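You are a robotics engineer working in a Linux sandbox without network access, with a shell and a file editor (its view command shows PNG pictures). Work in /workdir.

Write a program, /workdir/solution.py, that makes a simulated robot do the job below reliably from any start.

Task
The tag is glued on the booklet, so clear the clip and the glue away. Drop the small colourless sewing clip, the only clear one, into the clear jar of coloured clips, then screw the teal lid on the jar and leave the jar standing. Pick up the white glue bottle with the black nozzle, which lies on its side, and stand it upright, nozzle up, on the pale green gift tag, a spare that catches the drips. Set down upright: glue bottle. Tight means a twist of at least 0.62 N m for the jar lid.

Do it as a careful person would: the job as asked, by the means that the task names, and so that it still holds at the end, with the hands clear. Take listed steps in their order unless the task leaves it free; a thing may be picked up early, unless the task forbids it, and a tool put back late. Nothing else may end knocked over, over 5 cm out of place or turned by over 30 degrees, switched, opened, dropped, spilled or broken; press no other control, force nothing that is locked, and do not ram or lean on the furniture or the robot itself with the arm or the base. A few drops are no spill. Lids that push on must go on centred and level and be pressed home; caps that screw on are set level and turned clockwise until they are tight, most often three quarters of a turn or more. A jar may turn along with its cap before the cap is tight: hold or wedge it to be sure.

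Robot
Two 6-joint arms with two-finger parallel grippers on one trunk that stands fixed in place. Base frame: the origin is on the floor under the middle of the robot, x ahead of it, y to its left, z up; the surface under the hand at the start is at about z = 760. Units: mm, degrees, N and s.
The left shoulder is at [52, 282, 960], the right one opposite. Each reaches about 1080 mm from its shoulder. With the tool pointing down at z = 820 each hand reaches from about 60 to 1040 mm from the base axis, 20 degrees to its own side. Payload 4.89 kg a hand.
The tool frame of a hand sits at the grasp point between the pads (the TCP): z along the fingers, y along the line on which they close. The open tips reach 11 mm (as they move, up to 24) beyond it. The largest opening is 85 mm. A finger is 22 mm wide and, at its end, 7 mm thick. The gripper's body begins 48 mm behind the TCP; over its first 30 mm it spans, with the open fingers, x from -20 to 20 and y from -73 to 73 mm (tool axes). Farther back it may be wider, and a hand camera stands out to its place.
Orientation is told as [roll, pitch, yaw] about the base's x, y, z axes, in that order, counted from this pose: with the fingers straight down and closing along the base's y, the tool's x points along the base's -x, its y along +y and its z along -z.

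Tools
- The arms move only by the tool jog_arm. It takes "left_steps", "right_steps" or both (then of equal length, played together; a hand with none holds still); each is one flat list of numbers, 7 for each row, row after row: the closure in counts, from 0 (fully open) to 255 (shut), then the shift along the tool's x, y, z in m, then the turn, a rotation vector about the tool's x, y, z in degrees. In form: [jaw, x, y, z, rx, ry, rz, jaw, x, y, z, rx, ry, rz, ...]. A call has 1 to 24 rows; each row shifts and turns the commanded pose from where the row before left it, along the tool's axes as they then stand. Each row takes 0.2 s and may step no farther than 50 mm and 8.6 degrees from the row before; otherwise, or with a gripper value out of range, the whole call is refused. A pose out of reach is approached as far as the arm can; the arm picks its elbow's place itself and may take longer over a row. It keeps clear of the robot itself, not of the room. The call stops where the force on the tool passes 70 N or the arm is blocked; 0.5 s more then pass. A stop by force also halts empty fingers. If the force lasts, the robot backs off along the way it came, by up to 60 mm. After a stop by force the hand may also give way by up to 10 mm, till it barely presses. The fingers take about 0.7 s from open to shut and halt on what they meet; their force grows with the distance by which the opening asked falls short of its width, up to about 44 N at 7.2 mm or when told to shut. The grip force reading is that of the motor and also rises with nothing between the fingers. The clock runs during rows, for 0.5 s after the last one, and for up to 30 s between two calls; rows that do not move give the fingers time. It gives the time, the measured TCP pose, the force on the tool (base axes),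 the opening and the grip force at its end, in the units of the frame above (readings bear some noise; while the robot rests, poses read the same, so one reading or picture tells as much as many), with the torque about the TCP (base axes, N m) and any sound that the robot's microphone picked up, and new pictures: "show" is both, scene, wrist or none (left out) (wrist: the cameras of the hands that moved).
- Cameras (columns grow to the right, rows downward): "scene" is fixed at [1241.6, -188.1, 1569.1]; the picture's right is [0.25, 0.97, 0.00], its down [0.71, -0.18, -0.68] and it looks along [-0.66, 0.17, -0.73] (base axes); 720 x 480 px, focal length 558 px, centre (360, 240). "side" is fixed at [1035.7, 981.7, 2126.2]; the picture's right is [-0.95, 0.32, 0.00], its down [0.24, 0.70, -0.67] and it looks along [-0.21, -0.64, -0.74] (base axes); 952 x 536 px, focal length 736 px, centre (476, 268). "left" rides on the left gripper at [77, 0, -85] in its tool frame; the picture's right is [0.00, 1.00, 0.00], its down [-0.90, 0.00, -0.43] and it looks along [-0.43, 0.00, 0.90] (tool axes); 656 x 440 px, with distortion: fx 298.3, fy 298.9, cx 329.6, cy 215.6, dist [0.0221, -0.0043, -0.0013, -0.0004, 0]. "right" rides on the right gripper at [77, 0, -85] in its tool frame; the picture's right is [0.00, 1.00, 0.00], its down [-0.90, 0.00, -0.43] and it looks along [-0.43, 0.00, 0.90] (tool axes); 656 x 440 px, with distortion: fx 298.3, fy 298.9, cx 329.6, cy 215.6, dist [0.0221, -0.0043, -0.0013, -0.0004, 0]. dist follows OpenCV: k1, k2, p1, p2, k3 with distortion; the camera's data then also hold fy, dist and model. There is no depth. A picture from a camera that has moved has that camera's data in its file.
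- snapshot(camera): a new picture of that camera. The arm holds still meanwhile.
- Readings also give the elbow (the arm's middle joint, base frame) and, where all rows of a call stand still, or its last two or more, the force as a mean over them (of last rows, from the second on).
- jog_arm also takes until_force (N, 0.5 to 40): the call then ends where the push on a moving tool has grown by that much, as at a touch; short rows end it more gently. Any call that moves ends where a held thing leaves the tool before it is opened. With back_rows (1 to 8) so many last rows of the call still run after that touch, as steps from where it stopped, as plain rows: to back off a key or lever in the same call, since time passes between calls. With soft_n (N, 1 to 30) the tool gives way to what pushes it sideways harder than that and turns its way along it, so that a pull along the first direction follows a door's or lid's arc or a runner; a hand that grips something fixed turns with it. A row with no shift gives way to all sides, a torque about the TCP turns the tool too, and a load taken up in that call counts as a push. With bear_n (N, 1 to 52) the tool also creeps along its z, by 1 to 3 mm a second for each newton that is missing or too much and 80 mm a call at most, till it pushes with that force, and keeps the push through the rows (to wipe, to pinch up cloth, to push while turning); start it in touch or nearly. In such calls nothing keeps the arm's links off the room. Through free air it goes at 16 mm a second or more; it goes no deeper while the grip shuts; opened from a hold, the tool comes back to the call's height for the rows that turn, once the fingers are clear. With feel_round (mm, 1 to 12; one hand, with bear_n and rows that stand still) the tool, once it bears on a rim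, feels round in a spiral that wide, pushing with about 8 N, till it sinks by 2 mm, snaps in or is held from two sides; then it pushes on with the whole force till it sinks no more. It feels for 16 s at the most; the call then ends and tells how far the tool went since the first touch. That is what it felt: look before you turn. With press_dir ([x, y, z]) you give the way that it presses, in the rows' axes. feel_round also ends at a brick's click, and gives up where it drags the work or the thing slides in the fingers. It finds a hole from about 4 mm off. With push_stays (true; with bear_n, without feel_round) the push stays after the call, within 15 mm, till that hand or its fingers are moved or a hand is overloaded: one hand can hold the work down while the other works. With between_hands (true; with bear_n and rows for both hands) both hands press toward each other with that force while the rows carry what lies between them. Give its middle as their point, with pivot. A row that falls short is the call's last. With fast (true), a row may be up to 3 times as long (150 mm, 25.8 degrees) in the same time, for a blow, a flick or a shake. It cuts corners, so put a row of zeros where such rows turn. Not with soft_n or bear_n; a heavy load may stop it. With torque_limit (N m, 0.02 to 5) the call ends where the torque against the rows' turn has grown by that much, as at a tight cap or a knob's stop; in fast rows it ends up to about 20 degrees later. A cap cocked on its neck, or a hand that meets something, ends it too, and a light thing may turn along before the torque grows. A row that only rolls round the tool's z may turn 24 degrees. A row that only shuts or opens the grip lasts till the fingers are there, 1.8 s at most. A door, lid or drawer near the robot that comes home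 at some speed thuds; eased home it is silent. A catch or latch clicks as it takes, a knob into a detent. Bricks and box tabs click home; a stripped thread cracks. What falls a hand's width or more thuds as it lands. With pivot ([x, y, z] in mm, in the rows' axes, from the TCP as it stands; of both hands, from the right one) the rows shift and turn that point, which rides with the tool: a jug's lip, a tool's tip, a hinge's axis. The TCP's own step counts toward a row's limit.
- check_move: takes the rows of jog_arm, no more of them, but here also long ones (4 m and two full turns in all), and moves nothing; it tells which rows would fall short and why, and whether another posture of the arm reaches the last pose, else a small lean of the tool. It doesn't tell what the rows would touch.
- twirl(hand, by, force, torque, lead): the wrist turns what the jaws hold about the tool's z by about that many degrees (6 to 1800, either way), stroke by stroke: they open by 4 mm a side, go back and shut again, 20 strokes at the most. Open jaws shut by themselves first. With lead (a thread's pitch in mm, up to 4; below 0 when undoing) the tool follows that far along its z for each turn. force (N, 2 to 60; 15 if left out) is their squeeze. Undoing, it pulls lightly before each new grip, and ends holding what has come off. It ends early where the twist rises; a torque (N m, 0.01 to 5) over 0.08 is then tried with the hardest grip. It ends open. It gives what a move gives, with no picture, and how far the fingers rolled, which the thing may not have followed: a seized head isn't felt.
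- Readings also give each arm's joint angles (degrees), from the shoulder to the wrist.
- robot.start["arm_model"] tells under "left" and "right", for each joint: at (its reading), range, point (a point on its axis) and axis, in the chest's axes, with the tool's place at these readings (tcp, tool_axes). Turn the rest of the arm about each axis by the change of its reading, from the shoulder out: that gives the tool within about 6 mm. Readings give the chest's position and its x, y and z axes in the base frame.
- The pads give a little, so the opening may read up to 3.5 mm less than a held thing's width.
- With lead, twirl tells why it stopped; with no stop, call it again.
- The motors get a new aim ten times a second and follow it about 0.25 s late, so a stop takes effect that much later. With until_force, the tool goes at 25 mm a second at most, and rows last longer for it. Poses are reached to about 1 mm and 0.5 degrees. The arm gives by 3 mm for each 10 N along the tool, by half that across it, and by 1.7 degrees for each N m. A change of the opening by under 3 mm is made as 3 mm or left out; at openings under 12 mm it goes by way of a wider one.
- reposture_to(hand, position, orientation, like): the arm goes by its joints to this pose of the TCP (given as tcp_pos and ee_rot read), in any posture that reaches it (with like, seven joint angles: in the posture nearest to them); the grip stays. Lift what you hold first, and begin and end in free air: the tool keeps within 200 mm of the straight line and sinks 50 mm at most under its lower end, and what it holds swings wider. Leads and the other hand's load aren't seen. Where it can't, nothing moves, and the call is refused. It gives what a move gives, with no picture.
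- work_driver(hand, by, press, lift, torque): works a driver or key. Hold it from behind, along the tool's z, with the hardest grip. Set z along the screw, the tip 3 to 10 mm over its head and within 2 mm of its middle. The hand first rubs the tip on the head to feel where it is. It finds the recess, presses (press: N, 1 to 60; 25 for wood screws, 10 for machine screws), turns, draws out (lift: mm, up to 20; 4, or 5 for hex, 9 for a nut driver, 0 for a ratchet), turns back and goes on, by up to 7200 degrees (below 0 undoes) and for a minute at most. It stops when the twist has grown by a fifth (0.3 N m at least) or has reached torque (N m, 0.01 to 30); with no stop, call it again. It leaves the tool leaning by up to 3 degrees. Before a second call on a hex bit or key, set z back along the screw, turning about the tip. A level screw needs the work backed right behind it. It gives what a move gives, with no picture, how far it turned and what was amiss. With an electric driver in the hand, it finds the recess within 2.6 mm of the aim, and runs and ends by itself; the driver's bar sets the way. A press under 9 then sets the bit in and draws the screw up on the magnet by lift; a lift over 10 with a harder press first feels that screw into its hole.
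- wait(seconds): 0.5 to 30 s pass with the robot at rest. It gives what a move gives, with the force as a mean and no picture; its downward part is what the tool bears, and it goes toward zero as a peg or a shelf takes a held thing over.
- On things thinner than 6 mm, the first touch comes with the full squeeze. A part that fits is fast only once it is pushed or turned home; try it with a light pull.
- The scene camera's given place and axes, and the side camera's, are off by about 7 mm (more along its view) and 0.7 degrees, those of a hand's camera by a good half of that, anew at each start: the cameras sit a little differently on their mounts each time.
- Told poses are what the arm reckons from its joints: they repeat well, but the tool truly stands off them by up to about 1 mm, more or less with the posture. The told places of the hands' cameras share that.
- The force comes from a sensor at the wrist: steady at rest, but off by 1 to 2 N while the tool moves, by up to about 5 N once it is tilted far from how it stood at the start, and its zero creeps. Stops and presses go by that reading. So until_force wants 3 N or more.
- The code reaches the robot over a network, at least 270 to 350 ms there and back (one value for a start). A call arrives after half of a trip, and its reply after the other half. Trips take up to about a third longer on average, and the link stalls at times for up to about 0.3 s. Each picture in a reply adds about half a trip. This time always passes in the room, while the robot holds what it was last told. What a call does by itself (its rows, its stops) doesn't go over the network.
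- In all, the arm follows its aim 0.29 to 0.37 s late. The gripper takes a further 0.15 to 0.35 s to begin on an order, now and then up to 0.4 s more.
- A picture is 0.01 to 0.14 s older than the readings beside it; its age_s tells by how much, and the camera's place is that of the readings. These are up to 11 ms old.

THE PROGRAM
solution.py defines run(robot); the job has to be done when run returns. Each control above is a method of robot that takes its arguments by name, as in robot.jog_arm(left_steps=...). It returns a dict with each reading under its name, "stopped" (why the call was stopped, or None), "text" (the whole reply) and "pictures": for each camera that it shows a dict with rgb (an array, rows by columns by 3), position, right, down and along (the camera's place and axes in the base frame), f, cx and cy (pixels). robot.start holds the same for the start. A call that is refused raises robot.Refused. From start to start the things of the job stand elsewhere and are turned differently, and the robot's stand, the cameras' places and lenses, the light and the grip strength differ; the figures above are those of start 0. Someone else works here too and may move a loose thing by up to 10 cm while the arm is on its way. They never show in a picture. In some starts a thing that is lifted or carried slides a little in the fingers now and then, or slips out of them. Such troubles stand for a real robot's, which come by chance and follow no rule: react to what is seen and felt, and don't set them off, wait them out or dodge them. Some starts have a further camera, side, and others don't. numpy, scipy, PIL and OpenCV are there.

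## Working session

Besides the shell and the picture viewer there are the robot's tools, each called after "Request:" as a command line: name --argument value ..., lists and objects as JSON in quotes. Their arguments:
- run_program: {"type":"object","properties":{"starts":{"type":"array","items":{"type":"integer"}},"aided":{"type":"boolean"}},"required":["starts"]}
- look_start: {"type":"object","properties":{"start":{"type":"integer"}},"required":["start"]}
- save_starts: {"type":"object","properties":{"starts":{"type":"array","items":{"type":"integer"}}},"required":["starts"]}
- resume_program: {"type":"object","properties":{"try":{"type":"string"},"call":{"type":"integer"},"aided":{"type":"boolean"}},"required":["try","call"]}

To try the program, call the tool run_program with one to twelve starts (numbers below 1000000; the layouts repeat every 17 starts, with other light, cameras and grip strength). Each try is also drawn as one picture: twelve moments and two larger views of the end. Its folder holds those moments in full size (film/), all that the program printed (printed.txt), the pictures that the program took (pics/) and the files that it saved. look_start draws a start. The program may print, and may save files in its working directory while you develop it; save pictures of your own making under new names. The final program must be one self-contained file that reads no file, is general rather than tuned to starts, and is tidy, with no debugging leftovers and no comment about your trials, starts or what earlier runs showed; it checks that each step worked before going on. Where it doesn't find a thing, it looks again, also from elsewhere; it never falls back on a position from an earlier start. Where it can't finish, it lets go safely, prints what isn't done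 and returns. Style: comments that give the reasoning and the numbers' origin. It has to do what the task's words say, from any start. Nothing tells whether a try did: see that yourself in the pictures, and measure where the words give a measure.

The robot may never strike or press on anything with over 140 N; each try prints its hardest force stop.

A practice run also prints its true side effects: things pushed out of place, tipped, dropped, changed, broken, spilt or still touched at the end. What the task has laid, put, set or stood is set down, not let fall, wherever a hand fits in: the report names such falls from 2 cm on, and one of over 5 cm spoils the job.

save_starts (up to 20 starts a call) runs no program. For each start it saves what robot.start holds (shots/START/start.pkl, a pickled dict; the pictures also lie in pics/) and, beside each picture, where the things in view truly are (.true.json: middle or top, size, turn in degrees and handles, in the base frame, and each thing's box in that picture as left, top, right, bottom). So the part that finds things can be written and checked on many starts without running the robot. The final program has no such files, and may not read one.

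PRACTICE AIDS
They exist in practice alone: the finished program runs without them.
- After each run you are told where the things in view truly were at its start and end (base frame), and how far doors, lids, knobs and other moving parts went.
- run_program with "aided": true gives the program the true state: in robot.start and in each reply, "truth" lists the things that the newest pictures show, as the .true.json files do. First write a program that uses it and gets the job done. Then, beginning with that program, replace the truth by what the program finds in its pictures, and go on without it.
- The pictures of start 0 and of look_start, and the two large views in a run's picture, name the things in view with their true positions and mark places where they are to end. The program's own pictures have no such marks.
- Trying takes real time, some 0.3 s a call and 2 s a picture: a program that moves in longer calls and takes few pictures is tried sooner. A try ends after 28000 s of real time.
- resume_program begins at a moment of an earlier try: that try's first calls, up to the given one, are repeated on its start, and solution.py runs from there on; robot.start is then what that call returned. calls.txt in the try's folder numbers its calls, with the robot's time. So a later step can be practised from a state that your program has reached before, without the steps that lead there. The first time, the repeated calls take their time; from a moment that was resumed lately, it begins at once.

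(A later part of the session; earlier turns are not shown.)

View /tmp/retries.png

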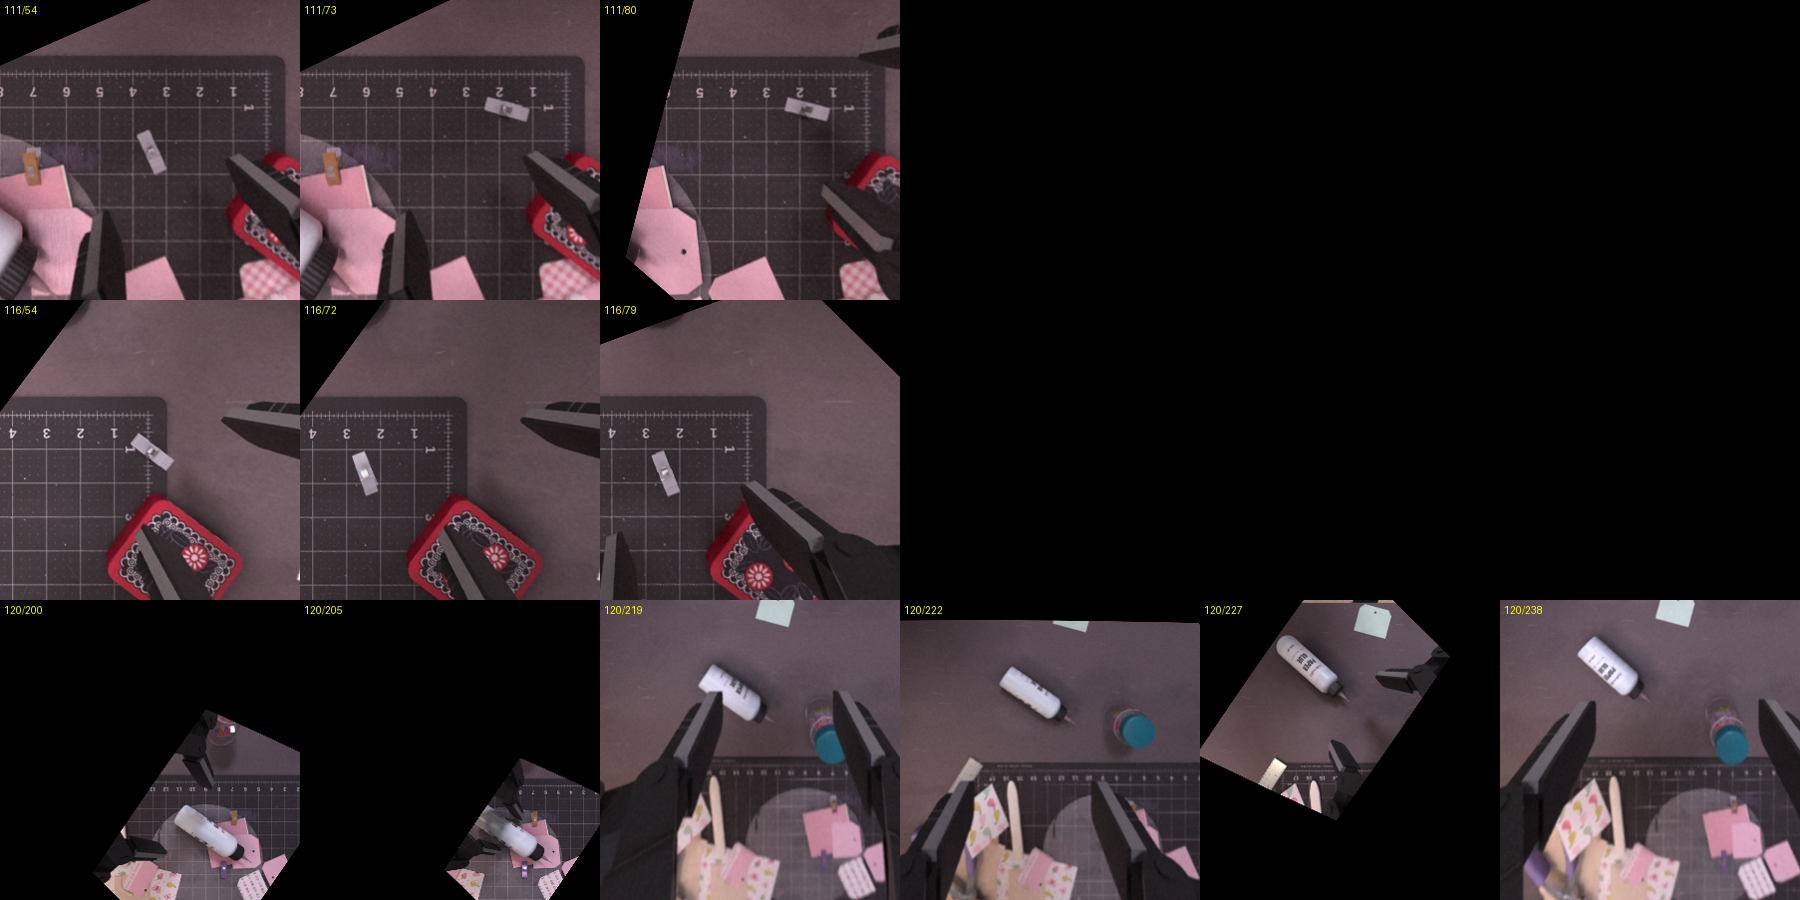

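```bash
cd /workdir && ls runs/049_start100/pics | grep png | tr '\n' ' '; echo; ls runs/050_start117/pics | grep png | tr '\n' ' '; echo; grep -v "jog_arm$\|wait$\|snapshot$" runs/049_start100/calls.txt | head; python3 - <<'E'
from PIL import Image, ImageDraw
import glob, os
fs=[f for f in sorted(glob.glob('/workdir/runs/049_start100/pics/*.png')) if int(os.path.basename(f)[:3])>46]
print(len(fs))
W,H=328,220
M=Image.new('RGB',(W*6,H*((len(fs)+5)//6)))
for i,f in enumerate(fs):
    t=Image.open(f).convert('RGB').resize((W,H)); ImageDraw.Draw(t).text((4,4),os.path.basename(f),fill=(255,255,0)); M.paste(t,(W*(i%6),H*(i//6)))
M.save('/tmp/s100.png')
E
```

```text
000_left.png 000_right.png 000_scene.png 000_side.png 006_left.png 010_left.png 014_left.png 019_left.png 023_left.png 030_right.png 033_right.png 037_right.png 042_right.png 046_right.png 054_left.png 062_left.png 075_left.png 079_left.png 086_left.png 090_left.png 093_left.png 099_left.png 122_left.png 126_left.png 133_right.png 139_right.png 149_right.png 162_right.png 216_left.png 222_right.png 225_right.png 228_right.png 234_right.png 239_right.png 251_right.png 255_right.png 260_right.png 265_right.png 271_right.png 278_right.png 
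000_left.png 000_right.png 000_scene.png 000_side.png 006_left.png 009_left.png 013_left.png 018_left.png 022_left.png 029_right.png 032_right.png 036_right.png 041_right.png 045_right.png 053_left.png 066_left.png 071_left.png 079_left.png 082_left.png 091_right.png 094_right.png 104_left.png 111_left.png 120_left.png 134_left.png 187_right.png 191_right.png 195_right.png 198_right.png 204_right.png 209_right.png 222_right.png 225_right.png 230_right.png 236_right.png 241_right.png 249_right.png 
26
```

View /tmp/s100.png

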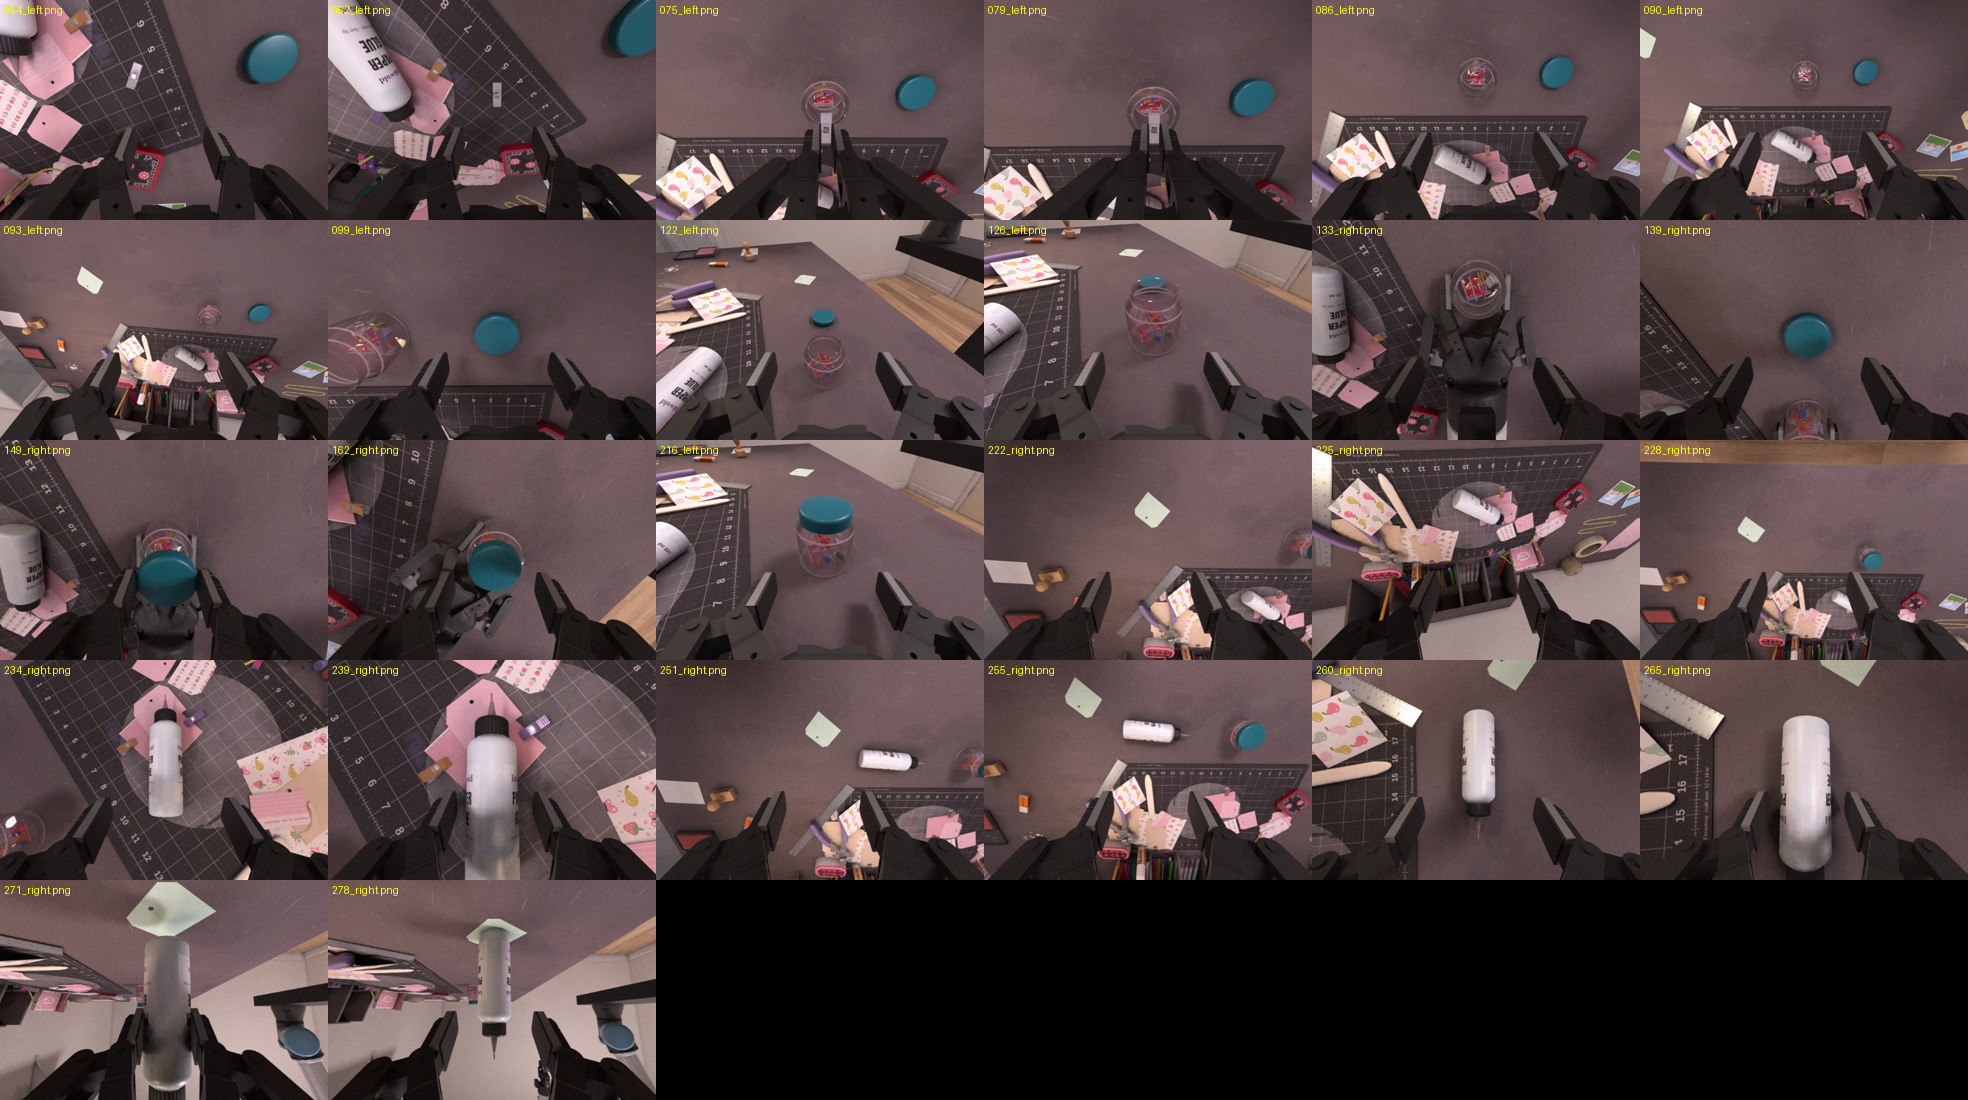

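```bash
cd /workdir && cmp solution.py runs/050_start122/solution.py && cmp solution.py runs/049_start99/solution.py && echo "solution.py is the tested file"
```

```text
solution.py is the tested file
```

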